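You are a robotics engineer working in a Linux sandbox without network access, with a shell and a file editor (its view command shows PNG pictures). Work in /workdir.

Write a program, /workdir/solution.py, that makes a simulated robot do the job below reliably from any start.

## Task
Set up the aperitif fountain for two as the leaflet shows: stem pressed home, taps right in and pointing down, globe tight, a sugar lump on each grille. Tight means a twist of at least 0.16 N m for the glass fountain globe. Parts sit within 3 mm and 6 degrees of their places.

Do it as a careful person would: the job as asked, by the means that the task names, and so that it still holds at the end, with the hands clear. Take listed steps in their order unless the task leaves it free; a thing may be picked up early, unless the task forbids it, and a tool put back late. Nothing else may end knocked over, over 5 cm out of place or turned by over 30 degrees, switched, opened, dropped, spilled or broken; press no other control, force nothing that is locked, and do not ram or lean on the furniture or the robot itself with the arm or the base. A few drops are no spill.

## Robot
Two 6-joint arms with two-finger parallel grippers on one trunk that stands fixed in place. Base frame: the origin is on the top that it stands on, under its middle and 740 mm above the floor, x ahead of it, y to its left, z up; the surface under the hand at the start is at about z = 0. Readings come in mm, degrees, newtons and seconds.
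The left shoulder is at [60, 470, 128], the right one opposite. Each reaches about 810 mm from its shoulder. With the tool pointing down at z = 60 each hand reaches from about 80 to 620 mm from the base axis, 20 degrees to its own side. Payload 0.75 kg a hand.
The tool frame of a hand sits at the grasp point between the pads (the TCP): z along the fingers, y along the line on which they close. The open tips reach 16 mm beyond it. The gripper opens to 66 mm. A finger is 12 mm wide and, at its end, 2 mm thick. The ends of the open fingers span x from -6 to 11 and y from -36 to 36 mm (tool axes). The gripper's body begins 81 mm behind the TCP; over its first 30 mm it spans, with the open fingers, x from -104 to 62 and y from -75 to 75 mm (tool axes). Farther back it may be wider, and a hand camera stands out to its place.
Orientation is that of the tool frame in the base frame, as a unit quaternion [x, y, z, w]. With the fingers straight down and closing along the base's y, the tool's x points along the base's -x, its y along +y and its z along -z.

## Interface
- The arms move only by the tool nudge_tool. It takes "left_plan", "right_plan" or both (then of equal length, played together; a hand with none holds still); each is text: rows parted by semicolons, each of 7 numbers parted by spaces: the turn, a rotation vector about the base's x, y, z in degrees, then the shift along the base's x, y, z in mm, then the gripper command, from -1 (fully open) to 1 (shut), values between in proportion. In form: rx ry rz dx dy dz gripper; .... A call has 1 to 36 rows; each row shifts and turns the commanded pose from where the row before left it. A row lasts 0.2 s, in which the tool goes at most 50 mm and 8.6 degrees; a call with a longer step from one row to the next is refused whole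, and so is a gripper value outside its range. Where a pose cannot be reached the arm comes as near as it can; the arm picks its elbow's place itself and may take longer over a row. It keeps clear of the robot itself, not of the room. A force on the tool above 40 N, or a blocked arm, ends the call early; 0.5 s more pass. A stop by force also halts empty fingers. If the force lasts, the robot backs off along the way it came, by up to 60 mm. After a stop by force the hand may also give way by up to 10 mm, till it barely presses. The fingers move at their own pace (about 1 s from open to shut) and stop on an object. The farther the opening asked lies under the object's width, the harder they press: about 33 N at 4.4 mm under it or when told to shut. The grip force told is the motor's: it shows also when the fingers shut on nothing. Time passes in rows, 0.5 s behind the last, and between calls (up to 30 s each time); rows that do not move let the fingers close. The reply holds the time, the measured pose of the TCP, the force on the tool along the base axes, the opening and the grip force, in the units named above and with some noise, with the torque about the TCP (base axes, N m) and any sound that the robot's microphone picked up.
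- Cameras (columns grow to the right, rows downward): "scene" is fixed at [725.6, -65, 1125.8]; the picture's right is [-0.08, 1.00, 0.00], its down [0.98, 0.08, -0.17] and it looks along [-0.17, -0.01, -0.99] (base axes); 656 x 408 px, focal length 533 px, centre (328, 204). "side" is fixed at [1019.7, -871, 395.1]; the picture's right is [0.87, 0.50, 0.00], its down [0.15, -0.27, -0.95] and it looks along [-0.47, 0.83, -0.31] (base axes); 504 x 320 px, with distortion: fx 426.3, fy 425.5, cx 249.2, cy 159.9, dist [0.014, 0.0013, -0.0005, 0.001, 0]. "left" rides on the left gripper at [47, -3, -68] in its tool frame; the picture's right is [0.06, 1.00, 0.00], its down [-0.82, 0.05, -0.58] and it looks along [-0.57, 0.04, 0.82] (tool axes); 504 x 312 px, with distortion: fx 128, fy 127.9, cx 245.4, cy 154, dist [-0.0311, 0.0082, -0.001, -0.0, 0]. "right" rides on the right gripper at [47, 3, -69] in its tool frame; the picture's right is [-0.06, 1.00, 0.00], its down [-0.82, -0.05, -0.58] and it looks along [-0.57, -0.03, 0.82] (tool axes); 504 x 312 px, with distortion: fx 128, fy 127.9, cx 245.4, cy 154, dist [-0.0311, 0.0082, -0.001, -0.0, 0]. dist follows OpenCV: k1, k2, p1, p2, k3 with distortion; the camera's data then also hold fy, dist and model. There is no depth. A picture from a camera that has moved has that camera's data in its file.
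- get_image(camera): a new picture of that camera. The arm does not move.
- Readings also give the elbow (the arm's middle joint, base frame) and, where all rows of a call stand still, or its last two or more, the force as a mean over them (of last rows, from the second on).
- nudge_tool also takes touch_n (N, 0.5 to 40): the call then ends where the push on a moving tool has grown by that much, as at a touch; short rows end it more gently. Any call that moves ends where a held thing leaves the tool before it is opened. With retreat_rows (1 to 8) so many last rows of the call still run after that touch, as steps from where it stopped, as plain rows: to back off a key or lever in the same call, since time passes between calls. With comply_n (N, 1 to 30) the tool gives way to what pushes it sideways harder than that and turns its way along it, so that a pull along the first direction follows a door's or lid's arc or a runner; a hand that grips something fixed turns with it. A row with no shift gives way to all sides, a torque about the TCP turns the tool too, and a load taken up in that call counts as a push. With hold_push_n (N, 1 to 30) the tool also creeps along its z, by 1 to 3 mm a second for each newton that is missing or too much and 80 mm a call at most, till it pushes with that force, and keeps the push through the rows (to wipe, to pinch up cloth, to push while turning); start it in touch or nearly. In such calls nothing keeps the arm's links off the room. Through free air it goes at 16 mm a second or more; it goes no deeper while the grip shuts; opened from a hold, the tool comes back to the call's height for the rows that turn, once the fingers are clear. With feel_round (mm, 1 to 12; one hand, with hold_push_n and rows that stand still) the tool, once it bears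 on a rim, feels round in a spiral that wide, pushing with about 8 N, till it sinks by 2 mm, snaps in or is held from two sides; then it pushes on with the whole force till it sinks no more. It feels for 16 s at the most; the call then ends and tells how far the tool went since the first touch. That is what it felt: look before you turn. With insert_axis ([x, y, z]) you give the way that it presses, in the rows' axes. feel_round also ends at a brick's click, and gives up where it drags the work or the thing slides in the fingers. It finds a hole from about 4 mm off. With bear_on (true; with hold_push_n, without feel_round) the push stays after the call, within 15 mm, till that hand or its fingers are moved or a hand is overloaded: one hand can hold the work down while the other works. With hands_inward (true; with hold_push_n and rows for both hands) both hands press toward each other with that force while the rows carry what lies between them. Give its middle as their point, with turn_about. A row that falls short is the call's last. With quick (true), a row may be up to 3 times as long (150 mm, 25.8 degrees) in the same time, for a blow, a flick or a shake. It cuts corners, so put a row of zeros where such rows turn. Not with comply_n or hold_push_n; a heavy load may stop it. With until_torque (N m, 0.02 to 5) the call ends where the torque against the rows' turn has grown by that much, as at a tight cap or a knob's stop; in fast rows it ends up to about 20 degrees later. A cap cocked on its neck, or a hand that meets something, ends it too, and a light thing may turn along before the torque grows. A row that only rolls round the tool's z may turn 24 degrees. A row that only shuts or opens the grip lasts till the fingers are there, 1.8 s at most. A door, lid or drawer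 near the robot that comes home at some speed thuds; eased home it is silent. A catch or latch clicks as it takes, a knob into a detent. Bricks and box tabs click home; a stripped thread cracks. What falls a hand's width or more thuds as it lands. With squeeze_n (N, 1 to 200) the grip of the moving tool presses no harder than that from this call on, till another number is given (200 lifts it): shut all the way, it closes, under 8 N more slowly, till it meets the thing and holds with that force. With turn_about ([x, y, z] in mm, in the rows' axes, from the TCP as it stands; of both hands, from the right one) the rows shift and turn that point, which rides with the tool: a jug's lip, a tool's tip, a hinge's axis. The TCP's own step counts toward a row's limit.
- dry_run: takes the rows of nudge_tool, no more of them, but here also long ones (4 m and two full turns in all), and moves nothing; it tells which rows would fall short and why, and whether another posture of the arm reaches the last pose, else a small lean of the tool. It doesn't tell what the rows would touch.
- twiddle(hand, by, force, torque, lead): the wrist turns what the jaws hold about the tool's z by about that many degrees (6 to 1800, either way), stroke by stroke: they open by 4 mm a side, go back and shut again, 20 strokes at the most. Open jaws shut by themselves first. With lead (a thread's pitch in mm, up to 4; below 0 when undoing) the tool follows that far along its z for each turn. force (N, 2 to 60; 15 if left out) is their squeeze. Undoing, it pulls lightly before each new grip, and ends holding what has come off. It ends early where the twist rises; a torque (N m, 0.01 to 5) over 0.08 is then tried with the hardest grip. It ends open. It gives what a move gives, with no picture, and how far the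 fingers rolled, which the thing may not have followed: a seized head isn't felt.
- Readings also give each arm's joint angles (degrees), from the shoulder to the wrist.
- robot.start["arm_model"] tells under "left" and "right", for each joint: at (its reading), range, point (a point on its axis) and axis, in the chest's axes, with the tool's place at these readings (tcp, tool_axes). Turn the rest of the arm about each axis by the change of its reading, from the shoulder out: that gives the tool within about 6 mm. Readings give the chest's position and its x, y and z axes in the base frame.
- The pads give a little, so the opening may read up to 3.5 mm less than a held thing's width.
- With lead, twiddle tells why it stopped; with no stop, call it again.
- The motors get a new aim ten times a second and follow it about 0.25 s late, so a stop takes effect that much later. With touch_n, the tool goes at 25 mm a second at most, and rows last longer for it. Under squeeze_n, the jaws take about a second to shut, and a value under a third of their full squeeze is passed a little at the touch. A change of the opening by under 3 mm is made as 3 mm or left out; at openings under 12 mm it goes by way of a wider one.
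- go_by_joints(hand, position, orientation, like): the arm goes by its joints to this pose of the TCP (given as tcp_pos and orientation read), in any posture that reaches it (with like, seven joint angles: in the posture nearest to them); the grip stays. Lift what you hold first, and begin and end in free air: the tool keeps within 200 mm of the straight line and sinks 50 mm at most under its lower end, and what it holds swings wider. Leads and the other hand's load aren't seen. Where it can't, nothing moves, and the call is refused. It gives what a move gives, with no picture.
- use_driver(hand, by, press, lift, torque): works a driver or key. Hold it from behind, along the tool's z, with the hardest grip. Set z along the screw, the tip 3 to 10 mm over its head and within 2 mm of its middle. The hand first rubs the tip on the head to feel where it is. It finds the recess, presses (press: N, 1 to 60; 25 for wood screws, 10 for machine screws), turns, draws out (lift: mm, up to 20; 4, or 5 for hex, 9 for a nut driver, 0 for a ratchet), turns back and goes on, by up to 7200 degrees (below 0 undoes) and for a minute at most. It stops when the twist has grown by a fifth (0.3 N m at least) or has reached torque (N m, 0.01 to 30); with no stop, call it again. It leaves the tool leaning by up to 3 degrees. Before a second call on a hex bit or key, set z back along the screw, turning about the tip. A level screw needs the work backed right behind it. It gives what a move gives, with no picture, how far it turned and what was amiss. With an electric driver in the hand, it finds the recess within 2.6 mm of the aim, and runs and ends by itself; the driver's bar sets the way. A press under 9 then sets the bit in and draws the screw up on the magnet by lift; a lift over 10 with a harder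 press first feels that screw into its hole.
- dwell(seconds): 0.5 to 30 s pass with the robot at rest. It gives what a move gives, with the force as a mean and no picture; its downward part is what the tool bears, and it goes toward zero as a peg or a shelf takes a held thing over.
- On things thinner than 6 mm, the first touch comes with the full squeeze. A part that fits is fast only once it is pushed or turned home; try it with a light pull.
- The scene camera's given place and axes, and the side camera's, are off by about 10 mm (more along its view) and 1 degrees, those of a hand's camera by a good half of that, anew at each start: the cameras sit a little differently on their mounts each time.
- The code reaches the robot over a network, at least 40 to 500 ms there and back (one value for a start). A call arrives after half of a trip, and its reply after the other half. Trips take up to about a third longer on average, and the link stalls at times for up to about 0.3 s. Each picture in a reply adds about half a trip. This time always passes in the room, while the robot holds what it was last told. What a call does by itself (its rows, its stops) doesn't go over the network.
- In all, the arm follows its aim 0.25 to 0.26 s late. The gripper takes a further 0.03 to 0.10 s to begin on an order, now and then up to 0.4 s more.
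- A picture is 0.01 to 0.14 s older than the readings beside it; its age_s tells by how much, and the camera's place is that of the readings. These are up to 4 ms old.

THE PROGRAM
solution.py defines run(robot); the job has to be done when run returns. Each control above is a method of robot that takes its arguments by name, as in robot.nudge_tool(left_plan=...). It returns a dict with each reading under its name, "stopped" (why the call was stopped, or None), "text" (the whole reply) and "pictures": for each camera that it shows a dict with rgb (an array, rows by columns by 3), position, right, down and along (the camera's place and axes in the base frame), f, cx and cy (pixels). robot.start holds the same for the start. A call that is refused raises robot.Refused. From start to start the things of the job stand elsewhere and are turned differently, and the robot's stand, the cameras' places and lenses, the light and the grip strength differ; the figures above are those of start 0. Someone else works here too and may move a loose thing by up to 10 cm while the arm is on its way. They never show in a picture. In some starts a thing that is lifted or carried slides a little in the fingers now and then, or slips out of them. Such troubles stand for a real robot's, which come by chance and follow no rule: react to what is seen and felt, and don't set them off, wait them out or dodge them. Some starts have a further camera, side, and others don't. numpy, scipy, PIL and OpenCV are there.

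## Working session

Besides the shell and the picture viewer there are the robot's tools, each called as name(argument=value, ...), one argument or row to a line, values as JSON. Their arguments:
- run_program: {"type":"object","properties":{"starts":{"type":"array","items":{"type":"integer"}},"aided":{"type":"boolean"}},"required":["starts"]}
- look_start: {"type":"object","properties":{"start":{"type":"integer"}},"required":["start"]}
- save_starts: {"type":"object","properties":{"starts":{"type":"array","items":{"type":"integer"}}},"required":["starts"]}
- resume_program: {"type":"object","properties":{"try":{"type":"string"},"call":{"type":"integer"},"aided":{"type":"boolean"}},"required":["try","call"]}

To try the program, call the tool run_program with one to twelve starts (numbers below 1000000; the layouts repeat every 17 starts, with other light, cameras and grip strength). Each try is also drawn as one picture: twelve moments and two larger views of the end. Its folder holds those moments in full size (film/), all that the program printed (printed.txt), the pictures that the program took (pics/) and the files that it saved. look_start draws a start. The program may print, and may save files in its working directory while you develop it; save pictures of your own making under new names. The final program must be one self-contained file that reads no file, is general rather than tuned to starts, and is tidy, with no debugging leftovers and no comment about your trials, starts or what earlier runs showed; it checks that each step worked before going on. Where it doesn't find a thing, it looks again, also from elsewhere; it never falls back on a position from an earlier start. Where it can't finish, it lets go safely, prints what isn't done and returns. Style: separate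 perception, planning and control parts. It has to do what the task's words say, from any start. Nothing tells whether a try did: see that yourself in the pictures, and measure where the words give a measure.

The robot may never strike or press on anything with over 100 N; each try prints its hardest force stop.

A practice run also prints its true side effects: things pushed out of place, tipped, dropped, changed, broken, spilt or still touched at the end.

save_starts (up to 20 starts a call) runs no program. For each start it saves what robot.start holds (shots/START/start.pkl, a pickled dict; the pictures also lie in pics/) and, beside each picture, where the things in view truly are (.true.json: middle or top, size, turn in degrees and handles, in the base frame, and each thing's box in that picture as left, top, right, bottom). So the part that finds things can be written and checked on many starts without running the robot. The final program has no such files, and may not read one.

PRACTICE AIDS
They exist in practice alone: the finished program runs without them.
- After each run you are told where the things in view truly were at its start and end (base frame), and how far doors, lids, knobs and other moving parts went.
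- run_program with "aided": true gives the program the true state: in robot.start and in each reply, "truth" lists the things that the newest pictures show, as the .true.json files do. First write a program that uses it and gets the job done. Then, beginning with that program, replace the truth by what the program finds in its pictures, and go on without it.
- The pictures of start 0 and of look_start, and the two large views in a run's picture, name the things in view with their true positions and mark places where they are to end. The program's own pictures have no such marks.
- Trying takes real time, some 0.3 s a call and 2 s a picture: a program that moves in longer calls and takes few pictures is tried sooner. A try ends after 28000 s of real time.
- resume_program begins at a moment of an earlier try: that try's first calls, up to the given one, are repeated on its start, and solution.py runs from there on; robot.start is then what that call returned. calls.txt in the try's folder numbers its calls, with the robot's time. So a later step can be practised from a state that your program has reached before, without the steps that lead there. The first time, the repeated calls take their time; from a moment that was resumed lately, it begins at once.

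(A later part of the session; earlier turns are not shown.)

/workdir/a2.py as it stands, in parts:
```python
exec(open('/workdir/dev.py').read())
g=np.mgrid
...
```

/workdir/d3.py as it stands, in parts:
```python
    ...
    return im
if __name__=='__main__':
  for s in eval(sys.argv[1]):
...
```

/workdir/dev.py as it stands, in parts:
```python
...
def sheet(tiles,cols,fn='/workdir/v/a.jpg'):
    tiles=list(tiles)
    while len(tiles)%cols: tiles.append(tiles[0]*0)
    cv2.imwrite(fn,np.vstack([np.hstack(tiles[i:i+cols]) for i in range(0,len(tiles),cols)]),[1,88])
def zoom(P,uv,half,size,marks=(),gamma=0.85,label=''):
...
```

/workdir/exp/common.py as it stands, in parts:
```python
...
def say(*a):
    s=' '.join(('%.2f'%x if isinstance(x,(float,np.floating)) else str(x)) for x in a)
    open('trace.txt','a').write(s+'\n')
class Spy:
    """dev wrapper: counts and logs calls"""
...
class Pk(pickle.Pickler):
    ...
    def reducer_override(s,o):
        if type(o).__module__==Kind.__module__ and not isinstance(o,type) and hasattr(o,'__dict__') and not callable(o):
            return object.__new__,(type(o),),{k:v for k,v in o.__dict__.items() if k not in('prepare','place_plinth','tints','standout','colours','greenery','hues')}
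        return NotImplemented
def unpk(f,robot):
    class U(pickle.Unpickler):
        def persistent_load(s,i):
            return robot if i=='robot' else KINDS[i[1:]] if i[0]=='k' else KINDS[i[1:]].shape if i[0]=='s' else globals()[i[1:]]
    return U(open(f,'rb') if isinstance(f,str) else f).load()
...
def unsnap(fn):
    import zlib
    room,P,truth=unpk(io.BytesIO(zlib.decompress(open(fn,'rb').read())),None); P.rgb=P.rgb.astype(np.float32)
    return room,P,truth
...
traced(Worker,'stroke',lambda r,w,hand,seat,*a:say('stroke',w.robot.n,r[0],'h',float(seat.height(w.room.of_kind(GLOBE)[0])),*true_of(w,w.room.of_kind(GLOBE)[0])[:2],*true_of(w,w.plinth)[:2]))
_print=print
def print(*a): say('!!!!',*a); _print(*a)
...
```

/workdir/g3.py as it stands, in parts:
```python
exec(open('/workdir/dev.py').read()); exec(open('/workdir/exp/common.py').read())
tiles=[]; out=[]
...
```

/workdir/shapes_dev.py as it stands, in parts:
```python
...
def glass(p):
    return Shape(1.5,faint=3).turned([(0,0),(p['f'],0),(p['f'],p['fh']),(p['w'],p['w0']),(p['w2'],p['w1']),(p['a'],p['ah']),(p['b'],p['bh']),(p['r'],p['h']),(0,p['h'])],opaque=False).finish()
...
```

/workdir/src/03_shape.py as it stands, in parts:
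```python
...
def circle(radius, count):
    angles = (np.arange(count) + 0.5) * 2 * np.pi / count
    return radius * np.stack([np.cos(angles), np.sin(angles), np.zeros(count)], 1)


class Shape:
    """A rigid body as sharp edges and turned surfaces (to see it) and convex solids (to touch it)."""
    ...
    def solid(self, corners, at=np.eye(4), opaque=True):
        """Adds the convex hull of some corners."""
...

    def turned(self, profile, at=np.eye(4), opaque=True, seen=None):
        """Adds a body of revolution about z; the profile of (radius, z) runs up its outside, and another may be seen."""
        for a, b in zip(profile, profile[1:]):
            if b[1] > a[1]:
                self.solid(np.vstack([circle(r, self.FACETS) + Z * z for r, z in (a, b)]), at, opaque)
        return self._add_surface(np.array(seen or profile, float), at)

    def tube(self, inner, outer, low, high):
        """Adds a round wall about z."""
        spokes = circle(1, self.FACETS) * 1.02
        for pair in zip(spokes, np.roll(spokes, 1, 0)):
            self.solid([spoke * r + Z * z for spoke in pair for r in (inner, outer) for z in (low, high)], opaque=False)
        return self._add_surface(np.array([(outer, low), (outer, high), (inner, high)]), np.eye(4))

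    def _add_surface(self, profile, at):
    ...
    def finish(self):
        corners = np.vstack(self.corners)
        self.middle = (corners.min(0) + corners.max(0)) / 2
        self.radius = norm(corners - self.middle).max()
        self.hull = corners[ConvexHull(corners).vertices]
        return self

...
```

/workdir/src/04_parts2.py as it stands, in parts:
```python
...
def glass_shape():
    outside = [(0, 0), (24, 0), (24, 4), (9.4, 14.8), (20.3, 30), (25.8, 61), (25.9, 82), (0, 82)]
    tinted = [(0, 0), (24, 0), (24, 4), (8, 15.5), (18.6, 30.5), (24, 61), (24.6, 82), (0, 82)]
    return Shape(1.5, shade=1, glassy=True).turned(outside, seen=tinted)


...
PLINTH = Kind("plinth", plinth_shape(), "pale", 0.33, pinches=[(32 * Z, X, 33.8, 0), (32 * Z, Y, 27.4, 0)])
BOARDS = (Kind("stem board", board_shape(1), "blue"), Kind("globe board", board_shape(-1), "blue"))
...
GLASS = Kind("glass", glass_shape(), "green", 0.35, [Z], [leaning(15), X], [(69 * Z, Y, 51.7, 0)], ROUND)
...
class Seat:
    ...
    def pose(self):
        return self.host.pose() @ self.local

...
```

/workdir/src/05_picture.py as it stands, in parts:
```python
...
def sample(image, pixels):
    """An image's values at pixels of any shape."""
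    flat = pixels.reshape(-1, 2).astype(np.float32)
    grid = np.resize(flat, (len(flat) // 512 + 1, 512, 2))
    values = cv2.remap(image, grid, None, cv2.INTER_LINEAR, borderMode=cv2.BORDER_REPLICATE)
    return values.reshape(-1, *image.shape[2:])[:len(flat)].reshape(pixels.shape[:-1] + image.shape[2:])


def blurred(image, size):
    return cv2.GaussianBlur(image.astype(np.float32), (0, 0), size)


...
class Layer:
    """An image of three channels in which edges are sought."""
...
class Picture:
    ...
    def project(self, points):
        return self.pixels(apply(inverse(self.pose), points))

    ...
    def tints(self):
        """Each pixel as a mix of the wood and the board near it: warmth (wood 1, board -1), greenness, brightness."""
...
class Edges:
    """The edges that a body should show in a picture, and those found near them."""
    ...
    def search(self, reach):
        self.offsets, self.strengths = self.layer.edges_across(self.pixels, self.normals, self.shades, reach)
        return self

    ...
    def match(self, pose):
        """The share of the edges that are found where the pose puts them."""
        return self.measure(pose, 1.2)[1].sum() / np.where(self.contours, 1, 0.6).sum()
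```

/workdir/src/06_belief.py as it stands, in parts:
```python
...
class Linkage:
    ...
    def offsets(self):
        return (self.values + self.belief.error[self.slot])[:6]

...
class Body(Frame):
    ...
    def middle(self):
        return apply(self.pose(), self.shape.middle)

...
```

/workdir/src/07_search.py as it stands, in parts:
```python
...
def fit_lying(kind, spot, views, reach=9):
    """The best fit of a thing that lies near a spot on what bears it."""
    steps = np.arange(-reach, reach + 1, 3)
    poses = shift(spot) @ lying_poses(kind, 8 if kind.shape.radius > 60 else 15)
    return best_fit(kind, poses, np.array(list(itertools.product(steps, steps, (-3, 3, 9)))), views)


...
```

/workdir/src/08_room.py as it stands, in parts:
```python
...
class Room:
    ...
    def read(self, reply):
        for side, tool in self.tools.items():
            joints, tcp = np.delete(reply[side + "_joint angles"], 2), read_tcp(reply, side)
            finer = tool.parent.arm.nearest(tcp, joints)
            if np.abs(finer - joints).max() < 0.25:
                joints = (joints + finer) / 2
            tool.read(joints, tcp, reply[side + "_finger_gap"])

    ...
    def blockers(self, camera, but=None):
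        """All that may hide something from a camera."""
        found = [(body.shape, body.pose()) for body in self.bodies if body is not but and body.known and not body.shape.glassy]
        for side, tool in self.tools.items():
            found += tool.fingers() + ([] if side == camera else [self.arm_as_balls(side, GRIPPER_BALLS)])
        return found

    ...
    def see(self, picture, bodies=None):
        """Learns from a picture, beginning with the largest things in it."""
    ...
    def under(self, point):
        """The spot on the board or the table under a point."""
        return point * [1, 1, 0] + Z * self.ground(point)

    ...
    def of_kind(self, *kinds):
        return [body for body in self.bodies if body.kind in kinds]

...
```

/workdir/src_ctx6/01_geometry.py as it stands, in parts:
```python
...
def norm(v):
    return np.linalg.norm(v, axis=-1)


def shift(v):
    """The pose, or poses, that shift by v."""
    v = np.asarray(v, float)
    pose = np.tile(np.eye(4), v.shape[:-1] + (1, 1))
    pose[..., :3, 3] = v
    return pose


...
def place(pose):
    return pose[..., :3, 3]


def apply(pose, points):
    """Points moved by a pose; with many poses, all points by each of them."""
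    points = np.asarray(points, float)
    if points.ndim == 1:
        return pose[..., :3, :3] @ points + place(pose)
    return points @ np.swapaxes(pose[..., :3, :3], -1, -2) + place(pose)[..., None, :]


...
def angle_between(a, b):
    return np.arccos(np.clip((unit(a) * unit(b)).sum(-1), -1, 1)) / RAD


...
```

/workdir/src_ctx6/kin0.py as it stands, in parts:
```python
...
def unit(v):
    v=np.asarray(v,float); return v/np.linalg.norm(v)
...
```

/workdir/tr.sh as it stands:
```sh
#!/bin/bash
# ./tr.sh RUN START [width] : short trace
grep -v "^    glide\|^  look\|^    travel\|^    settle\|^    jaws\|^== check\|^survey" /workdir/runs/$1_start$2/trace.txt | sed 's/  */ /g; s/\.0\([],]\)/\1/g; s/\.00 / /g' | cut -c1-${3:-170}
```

```bash
cd /workdir && cat >> dev.py <<'E'
def load_common():
    g=globals(); src=open('/workdir/exp/common.py').read().replace("open('trace.txt','a').write(s+'\\n')","pass"); src=src[:src.index('_print=print')]
    exec(compile(src,'common','exec'),g)
def snaps(run): return sorted(glob.glob(f'/workdir/runs/{run}/st/*.z'))
def snap(run,n): return unsnap(glob.glob(f'/workdir/runs/{run}/st/{n:04d}_*.z')[0])
E
cat > g4.py <<'E'
exec(open('/workdir/dev.py').read()); load_common()
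tiles=[]
for a in sys.argv[1:]:
    run,n=a.split(':'); room,P,T=snap(run if '_' in run else '023_start'+run,int(n)); P.pose=room.cameras[P.camera].pose()
    pl=room.of_kind(PLINTH)[0]; off=pl.middle()-[471,-81,19]
    gs=sorted(room.of_kind(GLASS),key=lambda b:norm(b.middle()-place(P.pose))); g=gs[0]
    uv=P.project(g.middle()); half=P.focal[0]*62/norm(g.middle()-place(P.pose))
    E=Edges(P,g.shape,g.pose(),room.blockers(P.camera,g))
    tiles.append(zoom(P,uv,half,330,label=a))
    Q=copy.copy(P); Q.rgb=np.repeat(np.clip(128+P.tints[1]*3500,0,255)[...,None],3,2)
    tiles.append(zoom(Q,uv,half,330,[(E.pixels,(0,0,255))],gamma=1))
sheet(tiles,4)
E
grep "look" runs/023_start12/trace.txt | sed -n 18,34p | cut -c1-150; ./tr.sh 023 12 | sed -n 10,30p
```

```text
  look 66 left board:0.63 plinth:0.65 stem:0.63 globe:0.51 tap:0.30 glass:0.49 (0.8s)
  look 67 right board:0.61 plinth:0.64 stem:0.53 tap:0.32 (0.9s)
  look 70 right board:0.74 board:0.66 plinth:0.55 grille:0.54 globe:0.47 tap:0.52 (0.9s)
  look 72 right board:0.86 board:0.75 plinth:0.66 stem:0.38 (1.0s)
  look 74 right board:0.79 board:0.60 plinth:0.59 grille:0.63 globe:0.39 tap:0.43 (1.5s)
  look 76 right board:0.88 board:0.68 plinth:0.41 stem:0.57 tap:0.49 (0.8s)
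  look 78 scene board:0.73 board:0.78 plinth:0.71 grille:0.86 grille:0.75 stem:0.44 globe:0.69 tap:0.49 tap:0.28 glass:0.21 (1.1s)
  look 80 right board:0.62 board:0.50 plinth:0.62 globe:0.48 tap:0.58 glass:0.13 (2.1s)
  look 82 right board:0.66 board:0.58 plinth:0.60 stem:0.37 globe:0.18 tap:0.40 (0.9s)
  look 85 left board:0.75 grille:0.74 (0.8s)
  look 87 left board:0.73 tap:0.64 (0.8s)
  look 89 left board:0.71 tap:0.72 (1.1s)
  look 92 right board:0.73 board:0.73 plinth:0.59 grille:0.78 stem:0.49 globe:0.27 tap:0.52 (1.0s)
  look 94 right board:0.71 board:0.46 plinth:0.48 grille:0.95 stem:0.41 tap:0.49 glass:0.24 (1.0s)
  look 96 right board:0.62 grille:0.62 tap:0.57 glass:0.18 lump:0.97 (1.0s)
  look 98 right board:0.72 board:0.49 plinth:0.47 grille:0.90 stem:0.38 tap:0.47 glass:0.23 (1.1s)
  look 100 right board:0.73 grille:0.58 stem:0.57 lump:0.70 (0.7s)
inside 55 [ 0.95 -0.94 7.49 -0.22 -0.75 0.11]
 # 62 ['heard: snap']
 pressed 62 left 3.82 push 20 snap
home 62 [ 0.89 0.74 -1.18 0.28 -0.23 0.4 ] True
CONFIRMED 67 stem [-0.03 0.08 0.05 -0.13 -0.07 0.03] [489, -28, 104] -8 0 est [495.27 -28.25 105.37] 171.75 0.02 plinth [489, -28, 19] 171 0 est [495.23 -28.16 19.52] 171
 fit 72 glass False None [627, -194, 49] -14 0 est [ 633.32 -193.69 50.05] -131.58 4.36
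 fit 76 glass False None [627, -194, 49] -14 0 est [ 655.31 -159.21 30.71] 81.67 91.37
 fit 82 glass False None [627, -194, 49] -14 0 est [ 357.52 -320.88 41.74] 151.79 79.50
 fit 89 glass False None [465, 358, 49] -2 0 est [443.77 355.96 59.4 ] 7.34 16.29
 fit 96 glass False None [627, -194, 49] -14 0 est [ 723.43 -343.67 56.55] 36.32 15.97
 fit 100 glass False None [627, -194, 49] -14 0 est [ 732.02 -332.25 26.78] -172.56 88.32
 fit 107 glass False None [465, 358, 49] -2 0 est [452.89 416.5 27.85] 131.11 82.15
 fit 114 glass False None [627, -194, 49] -14 0 est [ 708.88 -130.18 22.45] -40.41 86.78
 fit 121 glass False None [465, 358, 49] -2 0 est [482.06 356.62 49.78] 15.55 20.92
 fit 125 glass False None [465, 358, 49] -2 0 est [490.56 391.9 37.33] 55.40 96.96
!!!! Trouble: a glass is nowhere to be seen.
 fit 135 glass False None [465, 358, 49] -2 0 est [457.27 360.65 56.46] 120.18 15.45
 fit 139 glass False None [465, 358, 49] -2 0 est [537.49 429.2 25.33] 10.91 92.49
 fit 145 glass False None [470, 362, 49] 14 0 est [707.71 464.83 22.02] 125.56 93.18
 fit 149 glass False None [470, 362, 49] 14 0 est [736.95 456.75 19.42] 0.42 91.59
 fit 156 glass False None [627, -194, 49] -14 0 est [ 723.54 -337.38 54.5 ] -29.93 15.29
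```

```bash
cd /workdir && export OMP_NUM_THREADS=1; cat > g4.py <<'E'
exec(open('/workdir/dev.py').read()); load_common()
tiles=[]
for a in sys.argv[1:]:
    run,n=a.split(':'); room,P,T=snap(run if '_' in run else '023_start'+run,int(n)); P.pose=room.cameras[P.camera].pose()
    gs=sorted(room.of_kind(GLASS),key=lambda b:angle_between(b.middle()-place(P.pose),P.pose[:3,2])); g=gs[0]
    uv=P.project(g.middle()); half=P.focal[0]*70/norm(g.middle()-place(P.pose))
    E=Edges(P,g.shape,g.pose(),room.blockers(P.camera,g))
    tiles.append(zoom(P,uv,half,330,label=a))
    Q=copy.copy(P); Q.rgb=np.repeat(np.clip(128+P.tints[1]*3500,0,255)[...,None],3,2)
    tiles.append(zoom(Q,uv,half,330,[(E.pixels,(0,0,255))],gamma=1))
sheet(tiles,4)
E
python3 g4.py 12:70 12:72 12:87 12:89 1:58 1:60 1:140 1:157
```

```text
Traceback (most recent call last):
  File "/workdir/g4.py", line 4, in <module>
    run,n=a.split(':'); room,P,T=snap(run if '_' in run else '023_start'+run,int(n)); P.pose=room.cameras[P.camera].pose()
                                 ~~~~^^^^^^^^^^^^^^^^^^^^^^^^^^^^^^^^^^^^^^^^^^^^^^^
  File "<string>", line 25, in snap
IndexError: list index out of range
```

View /workdir/v/a.jpg

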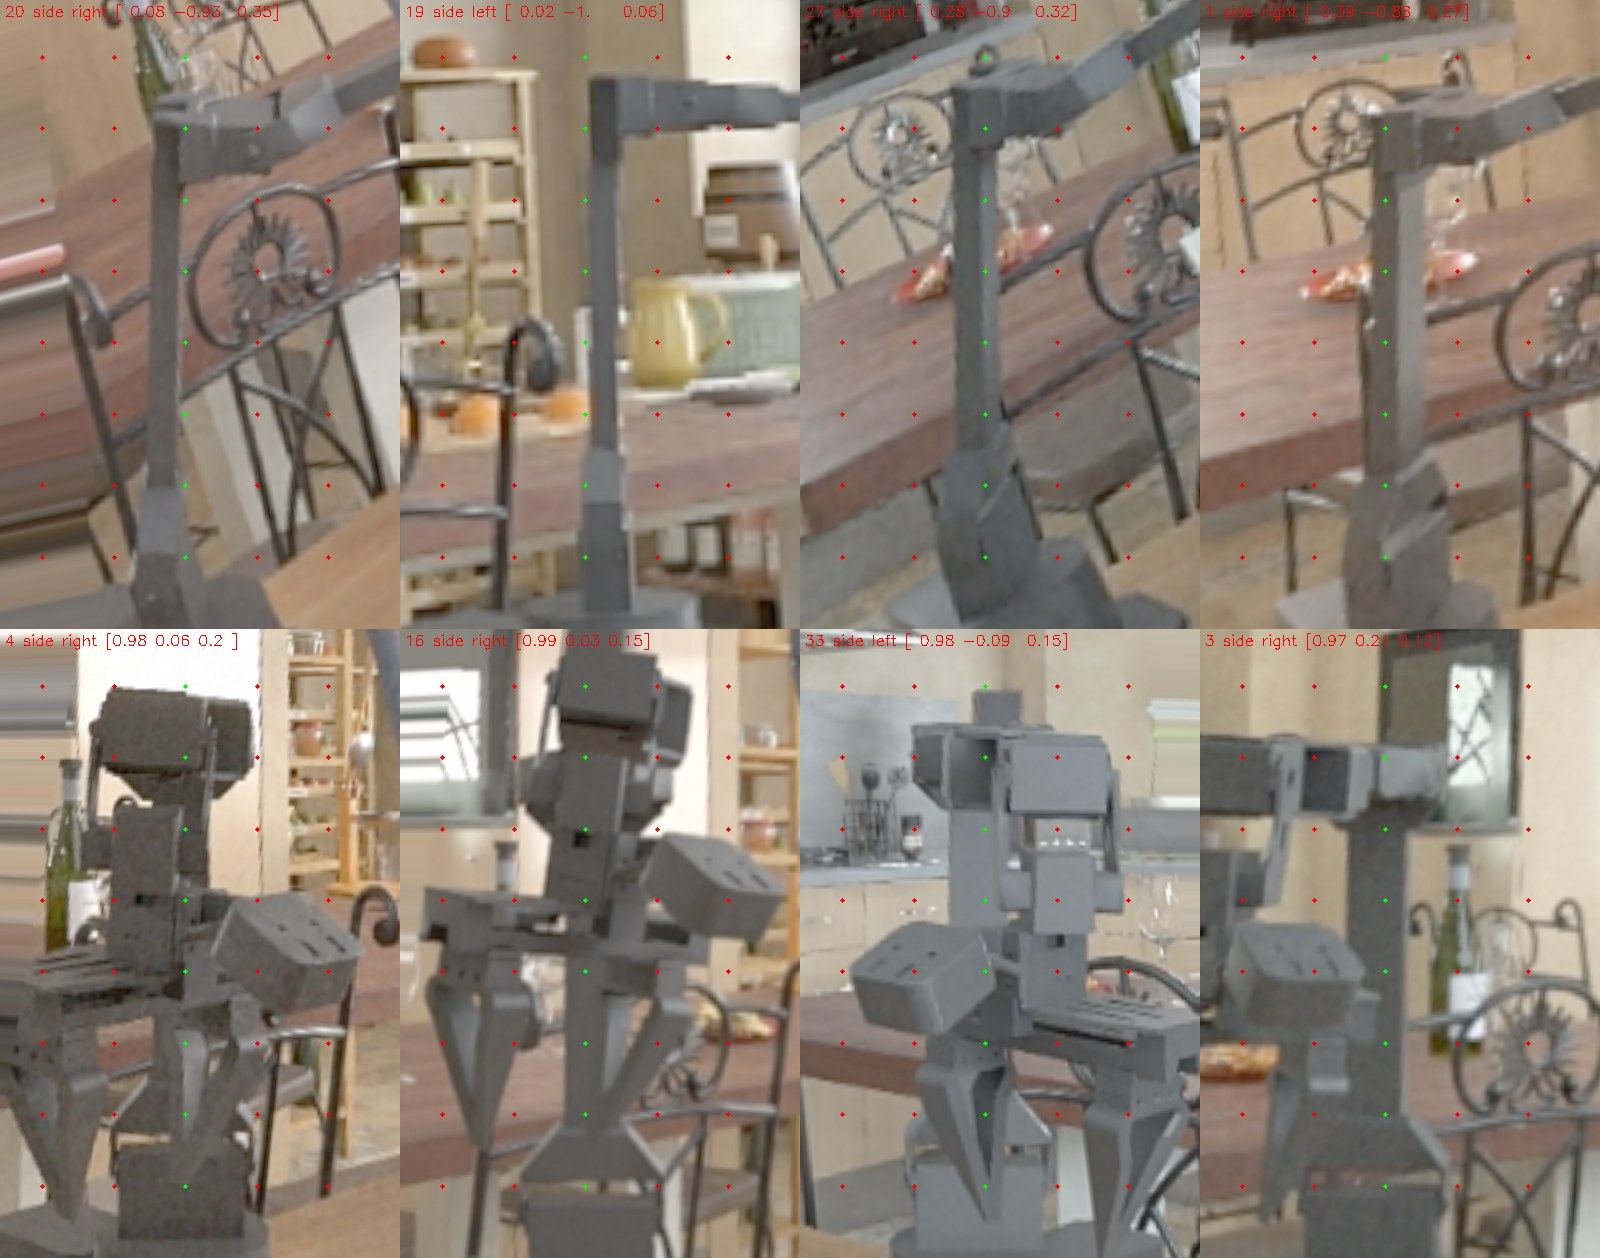

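```bash
cd /workdir && export OMP_NUM_THREADS=1; sed -i "s|^def snap(run,n).*|def snap(run,n): return unsnap(max(f for f in snaps(run) if int(f.split('/')[-1][:4])<=n))|" dev.py; python3 g4.py 12:70 12:72 12:87 12:89 1:58 1:60 1:140 1:157 && echo ok
```

```text
ok
```

View /workdir/v/a.jpg

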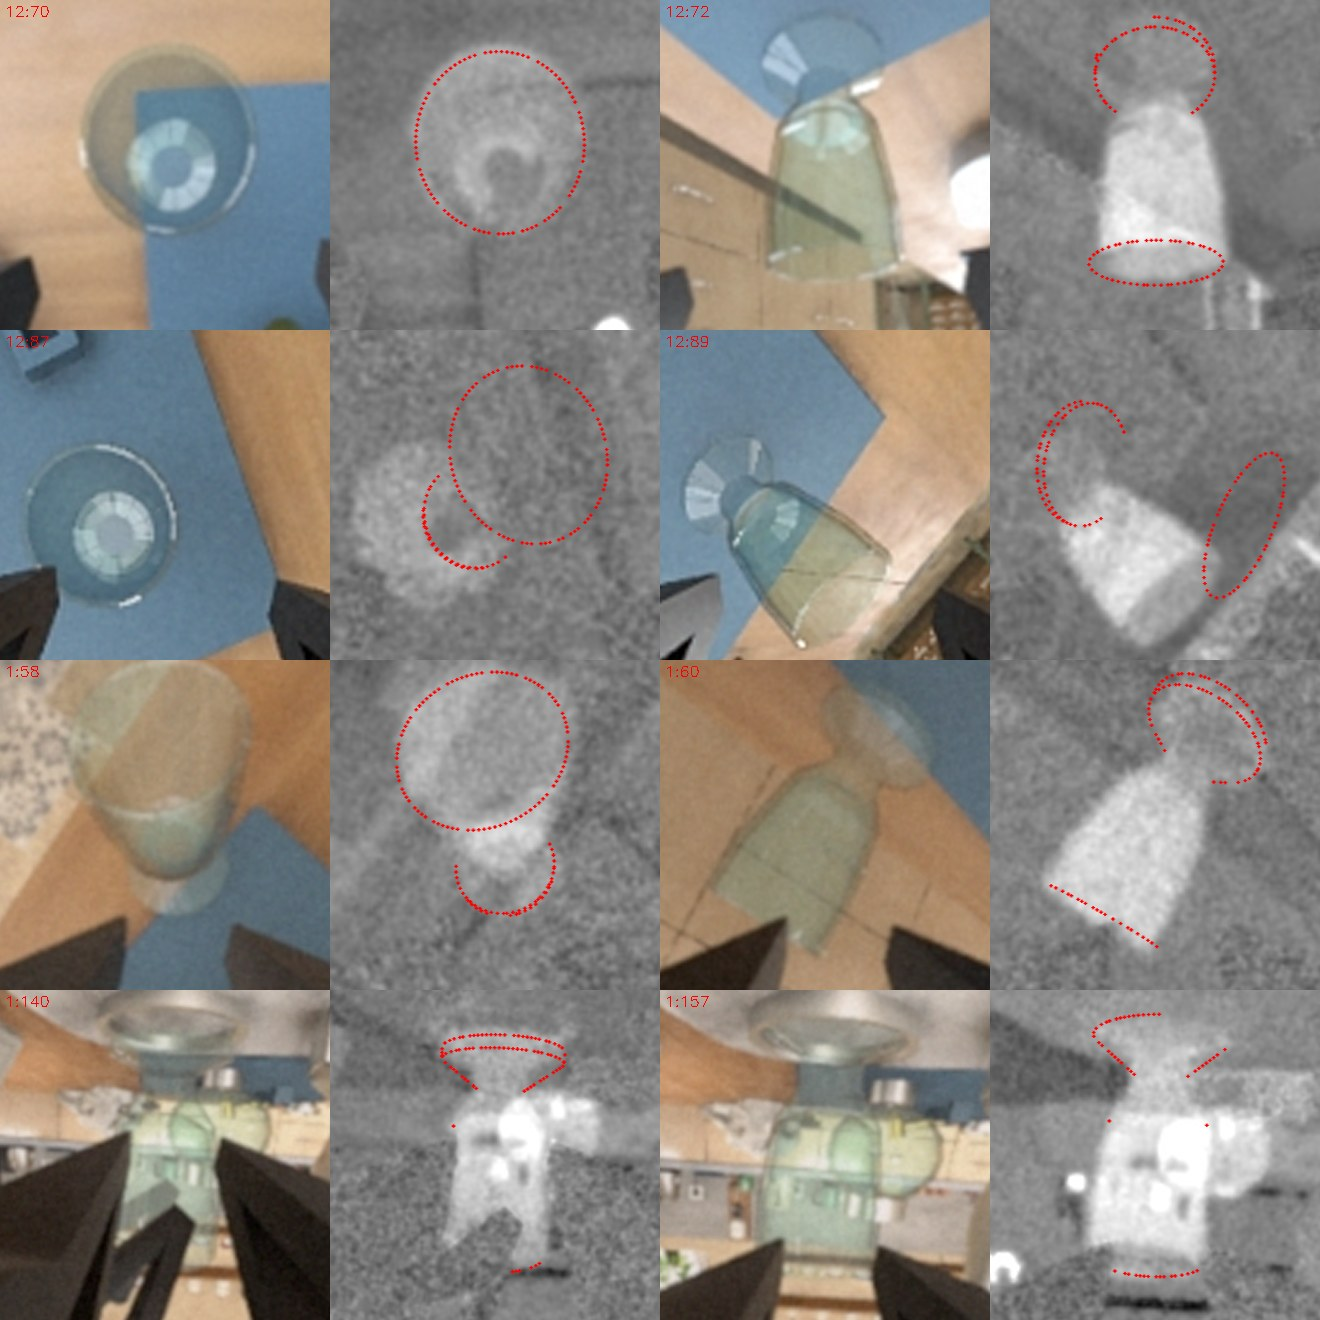

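```bash
cd /workdir && export OMP_NUM_THREADS=1; python3 - <<'E'
p='src/03_shape.py'; s=open(p).read()
a=s.index('    def turned(self'); b=s.index('    def tube(self')
s=s[:a]+'''    def turned(self, profile, at=np.eye(4), opaque=True, seen=True):
        """Adds a body of revolution about z; the profile of (radius, z) runs up its outside."""
        for a, b in zip(profile, profile[1:]):
            if b[1] > a[1]:
                self.solid(np.vstack([circle(r, self.FACETS) + Z * z for r, z in (a, b)]), at, opaque)
        return self._add_surface(np.array(profile, float), at) if seen else self

'''+s[b:]
open(p,'w').write(s)
p='src/04_parts2.py'; s=open(p).read()
s=s.replace(".turned(outside, seen=tinted)",".turned(outside, opaque=False, seen=False).turned(tinted)")
open(p,'w').write(s)
E
cat > g5.py <<'E'
# dataset of glass views: (picture, blockers, truth entry, guess spot) from inspection pairs
exec(open('/workdir/dev.py').read()); load_common()
import re
def pairs(run,word):
    out=[]; fs=snaps(run); ns=[int(f.split('/')[-1][:4]) for f in fs]
    for l in open(f'/workdir/runs/{run}/trace.txt'):
        m=re.match(r'\s+fit (\d+) (\w+) (\w+) \S+ \[(.*?)\] (\S+) (\S+) est \[(.*?)\]',l)
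        if m and m[2]==word:
            n=int(m[1]); t=np.array(eval(m[4])); e=np.array(m[7].split(),float)
            if norm((t-e)[:2])<32: i=ns.index(n); out.append((run,n,fs[i-1:i+1],t,float(m[6]),e))
    return out
def views_of(fs):
    vs=[]
    for f in fs:
        room,P,T=unsnap(f); room.see(P,[b for b in room.bodies if b.kind is not GLASS]); vs.append((P,room.blockers(P.camera)))
    return room,T,vs
def offset(room,T,t):
    # belief minus truth near a point, from the plinth and boards
    o=[]
    for b in room.of_kind(PLINTH,*BOARDS):
        c=[x for x in T if 'size' in x and (x['name'].startswith('board') or 'plinth' in x['name']) and norm((b.middle()-x['centre'])[:2])<40]
        if c: o.append((norm(b.middle()-t),(b.middle()-c[0]['centre'])*[1,1,0]))
    return min(o,key=lambda x:x[0])[1] if o else np.zeros(3)
if __name__=='__main__':
    D=[]
    for run in ('023_start0','023_start1','023_start12','023_start2'):
        seen={}
        for run,n,fs,t,tilt,e in pairs(run,'glass'):
            k=tuple(t); seen[k]=seen.get(k,0)+1
            if seen[k]>3: continue
            room,T,vs=views_of(fs); o=offset(room,T,t); t0=time.time()
            pose,m,sc=fit_lying(GLASS,room.under(e),vs); mid=apply(pose,GLASS.shape.middle)
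            _p=[Edges(P,GLASS.shape,pose,b).search(2).match(pose) for P,b in vs]
            print(run,n,t,tilt,'guess off',(e-o-t).round(0),'fit off',(mid-o-t).round(1),'tilt %.1f match %.2f'%(angle_between(pose[:3,2],Z),m),np.array(_p),'%.1fs'%(time.time()-t0),flush=True)
            for P,b in vs: P.rgb=P.rgb.astype(np.uint8); [P.__dict__.pop(k,None) for k in ('tints','standout','colours','greenery','hues')]
            D.append((run,n,t+o,tilt,e,pose,vs,room.under(e)))
    f=open('v/glass.pkl','wb'); Pk(f).dump(D); f.close()
E
python3 g5.py
```

```text
023_start0 29 [520. 124.  49.] 0.0 guess off [-8.  4.  1.] fit off [-0.5 -1.4  2. ] tilt 2.1 match 0.31 [0.31 0.41] 0.8s
023_start0 71 [ 577. -513.   45.] 14.0 guess off [-1. -2.  1.] fit off [-1.5 -2.2  1.8] tilt 12.9 match 0.46 [0.37 0.5 ] 0.8s
023_start0 76 [520. 124.  49.] 0.0 guess off [ 2.  0. -1.] fit off [ 1.7 -0.2 -1.1] tilt 1.6 match 0.44 [0.29 0.49] 0.8s
023_start0 279 [ 263. -290.   41.] 0.0 guess off [ 0.  1. -0.] fit off [-0.4 -0.5  0.9] tilt 1.9 match 0.44 [0.31 0.47] 0.7s
023_start0 316 [ 293. -317.   25.] 88.0 guess off [-17.  -2.  12.] fit off [-2.4 -0.3 -1.6] tilt 88.8 match 0.32 [0.28 0.35] 0.7s
023_start0 322 [ 293. -317.   25.] 88.0 guess off [-0. -3.  0.] fit off [-0.4 -2.   0. ] tilt 88.7 match 0.48 [0.43 0.52] 0.7s
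023_start0 421 [561. -50.  49.] 83.0 guess off [ 16.   6. -27.] fit off [  5.2  12.5 -22.8] tilt 88.0 match 0.25 [0.37 0.09] 0.7s
023_start0 486 [561. -50.  49.] 83.0 guess off [ 18.   5. -24.] fit off [  7.5  17.1 -31.1] tilt 87.6 match 0.21 [0.34 0.07] 0.7s
023_start0 539 [561. -50.  49.] 83.0 guess off [ 20.  -0. -24.] fit off [  4.1   6.1 -18.6] tilt 94.0 match 0.28 [0.29 0.27] 0.7s
023_start1 55 [ 643. -234.   49.] 0.0 guess off [0. 2. 1.] fit off [ 2.8  6.7 -1.8] tilt 6.6 match 0.36 [0.27 0.36] 0.8s
023_start1 60 [662. 139.  46.] 15.0 guess off [ 2.  0. -2.] fit off [0.  0.7 1. ] tilt 15.1 match 0.31 [0.26 0.38] 0.8s
023_start1 64 [662. 139.  46.] 15.0 guess off [ 26.  11. -16.] fit off [15.4  0.7 -3.5] tilt 13.9 match 0.18 [0.15 0.24] 0.7s
023_start1 70 [662. 139.  46.] 15.0 guess off [ 7. 17. -4.] fit off [-1.5  6.3 -3.9] tilt 16.4 match 0.18 [0.17 0.16] 0.8s
023_start12 27 [465. 358.  49.] 0.0 guess off [-11.   8.   2.] fit off [-0.4  0.7  1.3] tilt 1.2 match 0.32 [0.28 0.35] 0.6s
023_start12 72 [ 627. -194.   49.] 0.0 guess off [-1.  0.  1.] fit off [-0.6  1.1  0.4] tilt 1.1 match 0.37 [0.32 0.39] 0.8s
023_start12 89 [465. 358.  49.] 0.0 guess off [-26.  -2.  10.] fit off [-17.3  -9.3  11.4] tilt 18.6 match 0.14 [0.17 0.13] 0.7s
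023_start12 121 [465. 358.  49.] 0.0 guess off [12. -1.  1.] fit off [ 0.4  3.4 -0.6] tilt 2.3 match 0.35 [0.25 0.39] 0.7s
023_start12 181 [470. 362.  49.] 0.0 guess off [2. 0. 2.] fit off [ 0.9 -0.4  1.3] tilt 0.9 match 0.37 [0.35 0.37] 0.7s
023_start12 194 [470. 362.  49.] 0.0 guess off [-8.  9.  2.] fit off [0.4 1.3 0.7] tilt 2.1 match 0.36 [0.32 0.36] 0.7s
023_start12 204 [470. 362.  49.] 0.0 guess off [-20.  -1. -24.] fit off [-7.6 -3.5  4.4] tilt 13.8 match 0.18 [0.19 0.17] 0.7s
023_start12 253 [ 627. -194.   49.] 0.0 guess off [-0.  1. -0.] fit off [ 0.4  0.1 -0.3] tilt 1.3 match 0.38 [0.27 0.41] 0.7s
023_start12 307 [471. 363.  49.] 0.0 guess off [ 19.   8. -22.] fit off [ 7.2 19.1 -5.8] tilt 2.6 match 0.25 [0.08 0.37] 0.7s
023_start12 311 [471. 363.  49.] 0.0 guess off [ -3.  31. -18.] fit off [-3.7 42.7 -1.3] tilt 84.2 match 0.19 [0.13 0.27] 0.7s
023_start12 320 [471. 363.  49.] 0.0 guess off [-10.   9.   1.] fit off [-0.3  0.4  0.4] tilt 0.9 match 0.35 [0.18 0.4 ] 0.7s
023_start12 366 [476. 354.  49.] 0.0 guess off [-0.  7. -0.] fit off [ 0.1 -0.   0.6] tilt 0.4 match 0.34 [0.19 0.38] 0.7s
023_start12 379 [476. 354.  49.] 0.0 guess off [-8.  8.  1.] fit off [-0.1 -0.1  1. ] tilt 1.1 match 0.31 [0.22 0.33] 0.7s
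023_start12 389 [476. 354.  49.] 0.0 guess off [-28.  -6.   9.] fit off [-26.3  -0.1  -5.1] tilt 88.0 match 0.14 [0.14 0.14] 0.7s
023_start12 544 [475. 354.  49.] 0.0 guess off [ 3.  1. -1.] fit off [0.1 0.1 0.9] tilt 1.1 match 0.37 [0.26 0.39] 0.8s
023_start12 548 [475. 354.  49.] 0.0 guess off [ 11.  25. -22.] fit off [ 8.1 20.4 -5. ] tilt 5.5 match 0.18 [0.08 0.3 ] 0.7s
023_start12 557 [475. 354.  49.] 0.0 guess off [-8.  8.  1.] fit off [ 0.9  1.8 -0.3] tilt 0.7 match 0.35 [0.28 0.37] 0.7s
023_start12 567 [493. 378.  49.] 0.0 guess off [-5.  5.  2.] fit off [ 0.8  1.5 -0.3] tilt 1.6 match 0.35 [0.31 0.35] 0.7s
023_start12 603 [497. 389.  49.] 0.0 guess off [23. 15.  3.] fit off [11.9 10.4  3.2] tilt 15.5 match 0.12 [0.11 0.13] 0.8s
023_start12 616 [497. 389.  49.] 0.0 guess off [-8.  6.  7.] fit off [-0.6 -0.   1.6] tilt 0.2 match 0.35 [0.18 0.39] 0.7s
023_start12 655 [497. 389.  49.] 0.0 guess off [24. 12.  6.] fit off [21.9 20.8 -6. ] tilt 90.2 match 0.15 [0.1  0.18] 0.8s
023_start2 61 [605. 466.  46.] 17.0 guess off [-1.  1.  1.] fit off [-0.6  1.8 -0. ] tilt 14.2 match 0.41 [0.26 0.49] 0.8s
023_start2 66 [ 542. -211.   49.] 0.0 guess off [ -0. -13.  13.] fit off [ 7.1  0.5 -2.7] tilt 10.6 match 0.30 [0.21 0.36] 0.7s
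023_start2 94 [ 542. -211.   49.] 0.0 guess off [-0. 15. 11.] fit off [-6.1  1.6  7.6] tilt 11.7 match 0.30 [0.25 0.32] 0.7s
023_start2 137 [ 542. -211.   49.] 0.0 guess off [-1. -7.  2.] fit off [ 1.5 -0.1 -0. ] tilt 1.3 match 0.35 [0.31 0.36] 0.7s
```

```bash
cd /workdir && export OMP_NUM_THREADS=1; cat > g6.py <<'E'
exec(open('/workdir/dev.py').read()); load_common()
D=unpk('v/glass.pkl',None); tiles=[]; acc=[]
for run,n,t,tilt,e,pose,vs,spot in D:
    mid=apply(pose,GLASS.shape.middle)
    if norm(mid-t)>2.6: continue
    P,b=vs[1]; P.rgb=P.rgb.astype(np.float32); eye=place(P.pose); ax=pose[:3,2]; side=unit(np.cross(ax,eye-mid))
    r,z=np.meshgrid(np.arange(-36,36,.25),np.arange(96,-14,-.25)); pts=place(pose)+r[...,None]*side+z[...,None]*ax
    el=90-angle_between(eye-mid,ax); uv=P.project(pts); g=sample(P.tints[1],uv); c=sample(P.rgb,uv)
    print(run,n,'elev %.0f dist %.0f'%(el,norm(eye-mid)))
    if len(tiles)<16 and len(acc)%2==0: tiles+= [np.clip(c[...,::-1]*1.15,0,255).astype(np.uint8),np.repeat(np.clip(110+g*3800,0,255)[...,None],3,2).astype(np.uint8)]
    acc.append(g)
for t in tiles:
    for z in range(0,90,10): cv2.line(t,(0,int((96-z)*4)),(12,int((96-z)*4)),(0,0,255))
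sheet(tiles[:12],6)
E
python3 g6.py
```

```text
023_start0 29 elev 11 dist 365
023_start0 76 elev 23 dist 172
023_start0 279 elev 21 dist 180
023_start0 322 elev 55 dist 199
023_start1 60 elev 16 dist 153
023_start12 27 elev 45 dist 156
023_start12 72 elev 29 dist 163
023_start12 181 elev 30 dist 169
023_start12 194 elev 32 dist 165
023_start12 253 elev 27 dist 160
023_start12 320 elev 30 dist 168
023_start12 366 elev 29 dist 164
023_start12 379 elev 31 dist 167
023_start12 544 elev 29 dist 168
023_start12 557 elev 30 dist 171
023_start12 567 elev 28 dist 170
023_start12 616 elev 33 dist 167
023_start2 61 elev 14 dist 174
023_start2 137 elev 41 dist 171
```

View /workdir/v/a.jpg

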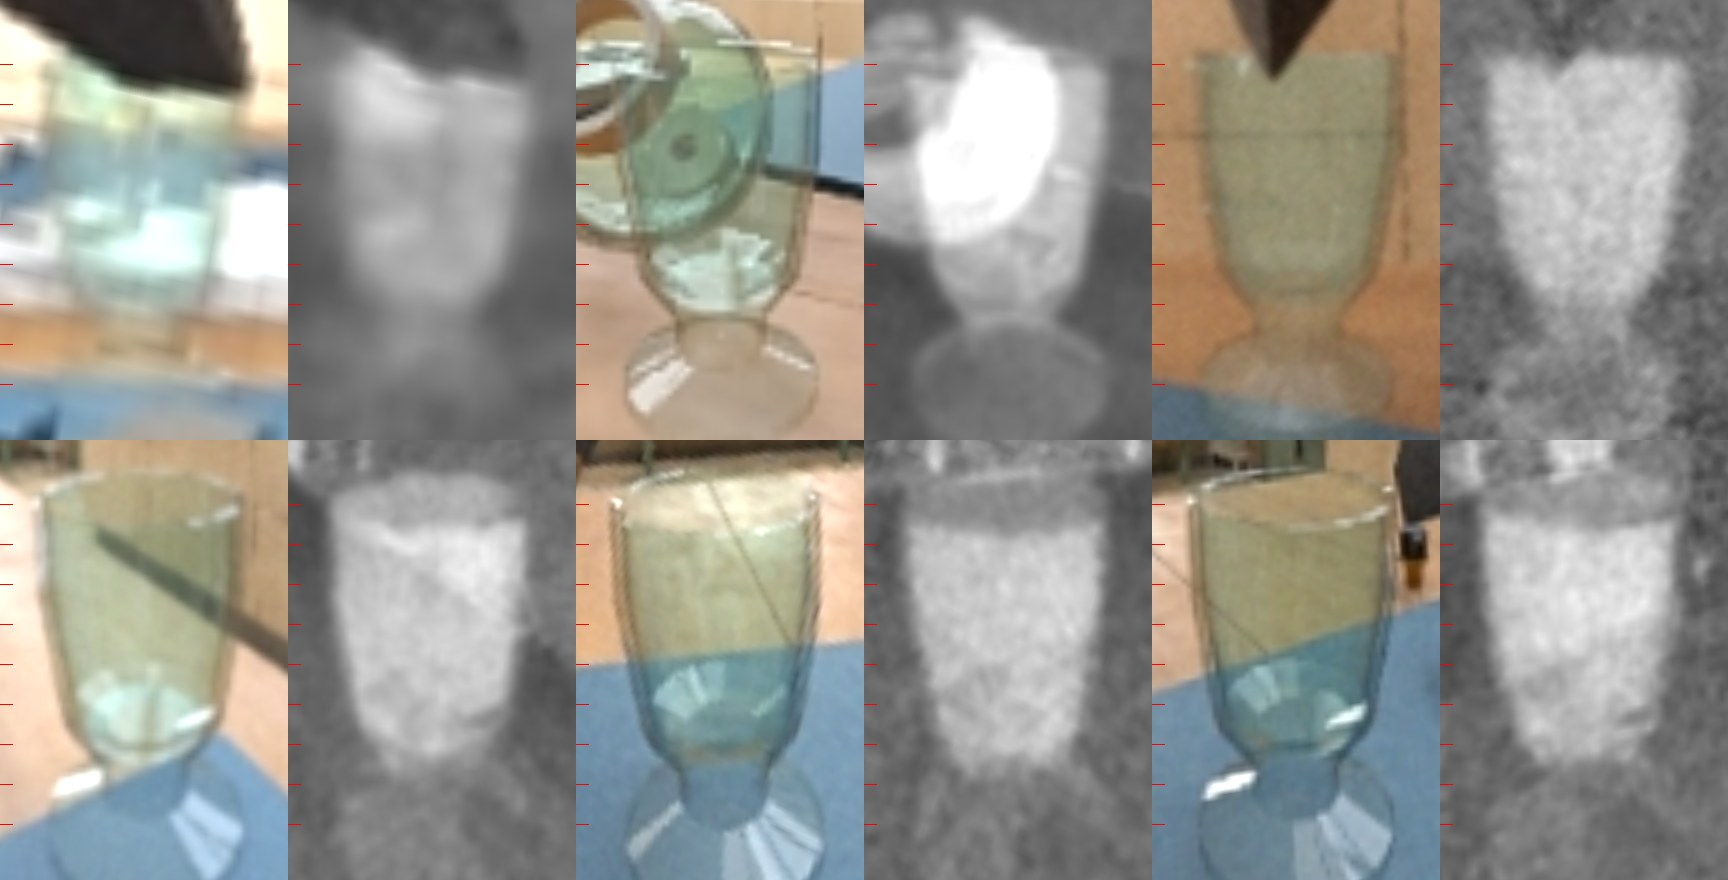

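```bash
cd /workdir && export OMP_NUM_THREADS=1; cat > g7.py <<'E'
exec(open('/workdir/dev.py').read()); load_common()
D=unpk('v/glass.pkl',None)
D=[d for d in D if d[3]<80 or d[1]<400]
for d in D:
    for P,b in d[6]: P.rgb=P.rgb.astype(np.float32)
def variant(blur,gain,prof,name):
    outside = [(0, 0), (24, 0), (24, 4), (9.4, 14.8), (20.3, 30), (25.8, 61), (25.9, 82), (0, 82)]
    GLASS.shape=Shape(1.5, shade=1, glassy=True).turned(outside, opaque=False, seen=False).turned(prof).finish()
    R=[];F=[]
    for run,n,t,tilt,e,pose,vs,spot in D:
        for P,b in vs: P.__dict__['greenery']=Layer(cv2.merge([gain*blurred(np.clip(P.tints[1],-0.02,0.05),blur)]*3))
        ts=t*[1,1,0]+Z*(8 if t[2]>47 else 4 if t[2]>43 else 0)
        pose,m,sc=fit_lying(GLASS,ts+[4,-3,0],vs); mid=apply(pose,GLASS.shape.middle)
        R.append([*(mid-t),angle_between(pose[:3,2],Z)-tilt,m])
        if len(R)%3==0: F.append(fit_lying(GLASS,ts+[-45,60,0],vs)[1])
    R=np.array(R); good=norm(R[:,:3])<6
    print(name,blur,'bad',(~good).sum(),'of',len(R),'rms',np.sqrt((R[good,:4]**2).mean(0)),'mean z %.1f'%R[good,2].mean(),'match',np.quantile(R[good,4],[0,.2,.5]),'false',np.quantile(F,[.5,1]),flush=True)
full=[(0, 0), (24, 0), (24, 4), (8, 15.5), (18.6, 30.5), (24, 61), (24.6, 82), (0, 82)]
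bowl=[(0,17),(9, 17), (18.6, 30.5), (24, 61), (24.6, 82), (0, 82)]
if __name__=='__main__':
    for blur in eval(sys.argv[1]):
        variant(blur,2600*(1+blur/2),full,'full'); variant(blur,2600*(1+blur/2),bowl,'bowl')
E
python3 g7.py "[0.3,1.0]" & python3 g7.py "[1.5,2.2]"; wait
```

```text
full 1.5 bad 0 of 35 rms [0.91 1.03 1.32 2.07] mean z 1.0 match [0.28 0.32 0.37] false [0.07 0.1 ]
full 0.3 bad 0 of 35 rms [0.84 1.11 1.14 2.11] mean z 0.7 match [0.3  0.34 0.38] false [0.11 0.14]
bowl 0.3 bad 1 of 35 rms [ 1.37  1.64  1.3  15.28] mean z 0.7 match [0.3  0.37 0.42] false [0.12 0.17]
bowl 1.5 bad 0 of 35 rms [1.19 1.52 1.45 2.75] mean z 1.1 match [0.26 0.35 0.4 ] false [0.08 0.17]
full 1.0 bad 0 of 35 rms [0.89 1.13 1.26 2.09] mean z 0.9 match [0.29 0.33 0.37] false [0.08 0.12]
full 2.2 bad 0 of 35 rms [0.88 0.96 1.49 2.17] mean z 1.1 match [0.25 0.3  0.35] false [0.06 0.1 ]
bowl 1.0 bad 0 of 35 rms [1.28 1.52 1.25 2.76] mean z 1.0 match [0.29 0.36 0.41] false [0.09 0.13]
bowl 2.2 bad 1 of 35 rms [0.88 1.42 1.53 2.27] mean z 1.2 match [0.31 0.35 0.42] false [0.07 0.18]
```

```bash
cd /workdir && export OMP_NUM_THREADS=1; cat > g8.py <<'E'
exec(open('/workdir/g7.py').read().split("if __name__")[0])
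blur=1.0; rows=[]
prof=eval(sys.argv[1]) if len(sys.argv)>1 else full
outside = [(0, 0), (24, 0), (24, 4), (9.4, 14.8), (20.3, 30), (25.8, 61), (25.9, 82), (0, 82)]
GLASS.shape=Shape(1.5, shade=1, glassy=True).turned(outside, opaque=False, seen=False).turned(prof).finish()
for run,n,t,tilt,e,pose,vs,spot in D:
    if tilt>0 or n<30: continue
    for P,b in vs: P.__dict__['greenery']=Layer(cv2.merge([3900*blurred(np.clip(P.tints[1],-0.02,0.05),blur)]*3))
    pose,m,sc=fit_lying(GLASS,t*[1,1,0]+Z*(8 if t[2]>47 else 0),vs)
    mid=apply(pose,GLASS.shape.middle); pose=shift(mid*[1,1,0]+Z*(t[2]-41))
    for i,(P,b) in enumerate(vs):
        E=Edges(P,GLASS.shape,pose,b).search(4); s=E.strengths[:,0]; r=E.offsets[:,0]*norm(apply(pose,E.local)-place(P.pose))/P.focal[0]
        rows+=[(i,l[2],c,rr,ss) for l,c,rr,ss in zip(E.local,E.contours,r,s)]
R=np.array(rows)
for i in (0,1):
  for lo,hi in ((-1,.1),(.1,4.1),(4.1,15),(15,22),(22,31),(31,40),(40,50),(50,61),(61,72),(72,81.9),(81.9,83)):
    for c in (1,0):
        k=(R[:,0]==i)&(R[:,1]>lo)&(R[:,1]<=hi)&(R[:,2]==c)
        if k.sum()>20: print('view',i,'z',lo,hi,'contour',c,'n',k.sum(),'res quartiles',np.quantile(R[k,3],[.25,.5,.75]),'strength',np.quantile(R[k,4],[.25,.5,.75]).round(0))
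E
python3 g8.py
```

```text
view 0 z -1 0.1 contour 1 n 55 res quartiles [-7.81 -4.28  1.59] strength [ 0.  3. 11.]
view 0 z 0.1 4.1 contour 1 n 135 res quartiles [-2.48 -0.42  2.37] strength [ 7. 11. 14.]
view 0 z 0.1 4.1 contour 0 n 60 res quartiles [-5.16  0.19  3.15] strength [ 2.  5. 11.]
view 0 z 50 61 contour 1 n 113 res quartiles [-1.44  0.89  1.82] strength [12. 15. 18.]
view 0 z 81.9 83 contour 1 n 2137 res quartiles [-0.61  1.12  2.04] strength [ 7. 10. 14.]
view 0 z 81.9 83 contour 0 n 102 res quartiles [0.01 1.84 3.48] strength [ 8. 13. 18.]
view 1 z -1 0.1 contour 1 n 535 res quartiles [-1.67 -0.43  0.85] strength [ 3.  7. 11.]
view 1 z 0.1 4.1 contour 1 n 536 res quartiles [-2.15  0.33  1.47] strength [ 1.  6. 10.]
view 1 z 0.1 4.1 contour 0 n 666 res quartiles [-0.83  2.05  3.47] strength [ 4.  7. 10.]
view 1 z 15 22 contour 1 n 181 res quartiles [-2.78  0.72  2.73] strength [1. 5. 9.]
view 1 z 15 22 contour 0 n 142 res quartiles [-5.38 -0.04  2.84] strength [1. 3. 7.]
view 1 z 22 31 contour 1 n 278 res quartiles [-1.34 -0.51  0.24] strength [16. 22. 28.]
view 1 z 31 40 contour 1 n 209 res quartiles [-1.16 -0.59 -0.2 ] strength [24. 28. 33.]
view 1 z 40 50 contour 1 n 177 res quartiles [-1.52 -1.01 -0.54] strength [26. 31. 36.]
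view 1 z 50 61 contour 1 n 268 res quartiles [-1.39 -0.76 -0.18] strength [28. 33. 38.]
view 1 z 61 72 contour 1 n 226 res quartiles [-1.49 -0.81 -0.35] strength [30. 35. 39.]
view 1 z 72 81.9 contour 1 n 225 res quartiles [-1.01 -0.3   0.29] strength [16. 25. 33.]
view 1 z 81.9 83 contour 1 n 616 res quartiles [-0.81  0.38  1.11] strength [ 5. 14. 20.]
view 1 z 81.9 83 contour 0 n 599 res quartiles [-1.73 -0.73  0.04] strength [ 9. 18. 23.]
```

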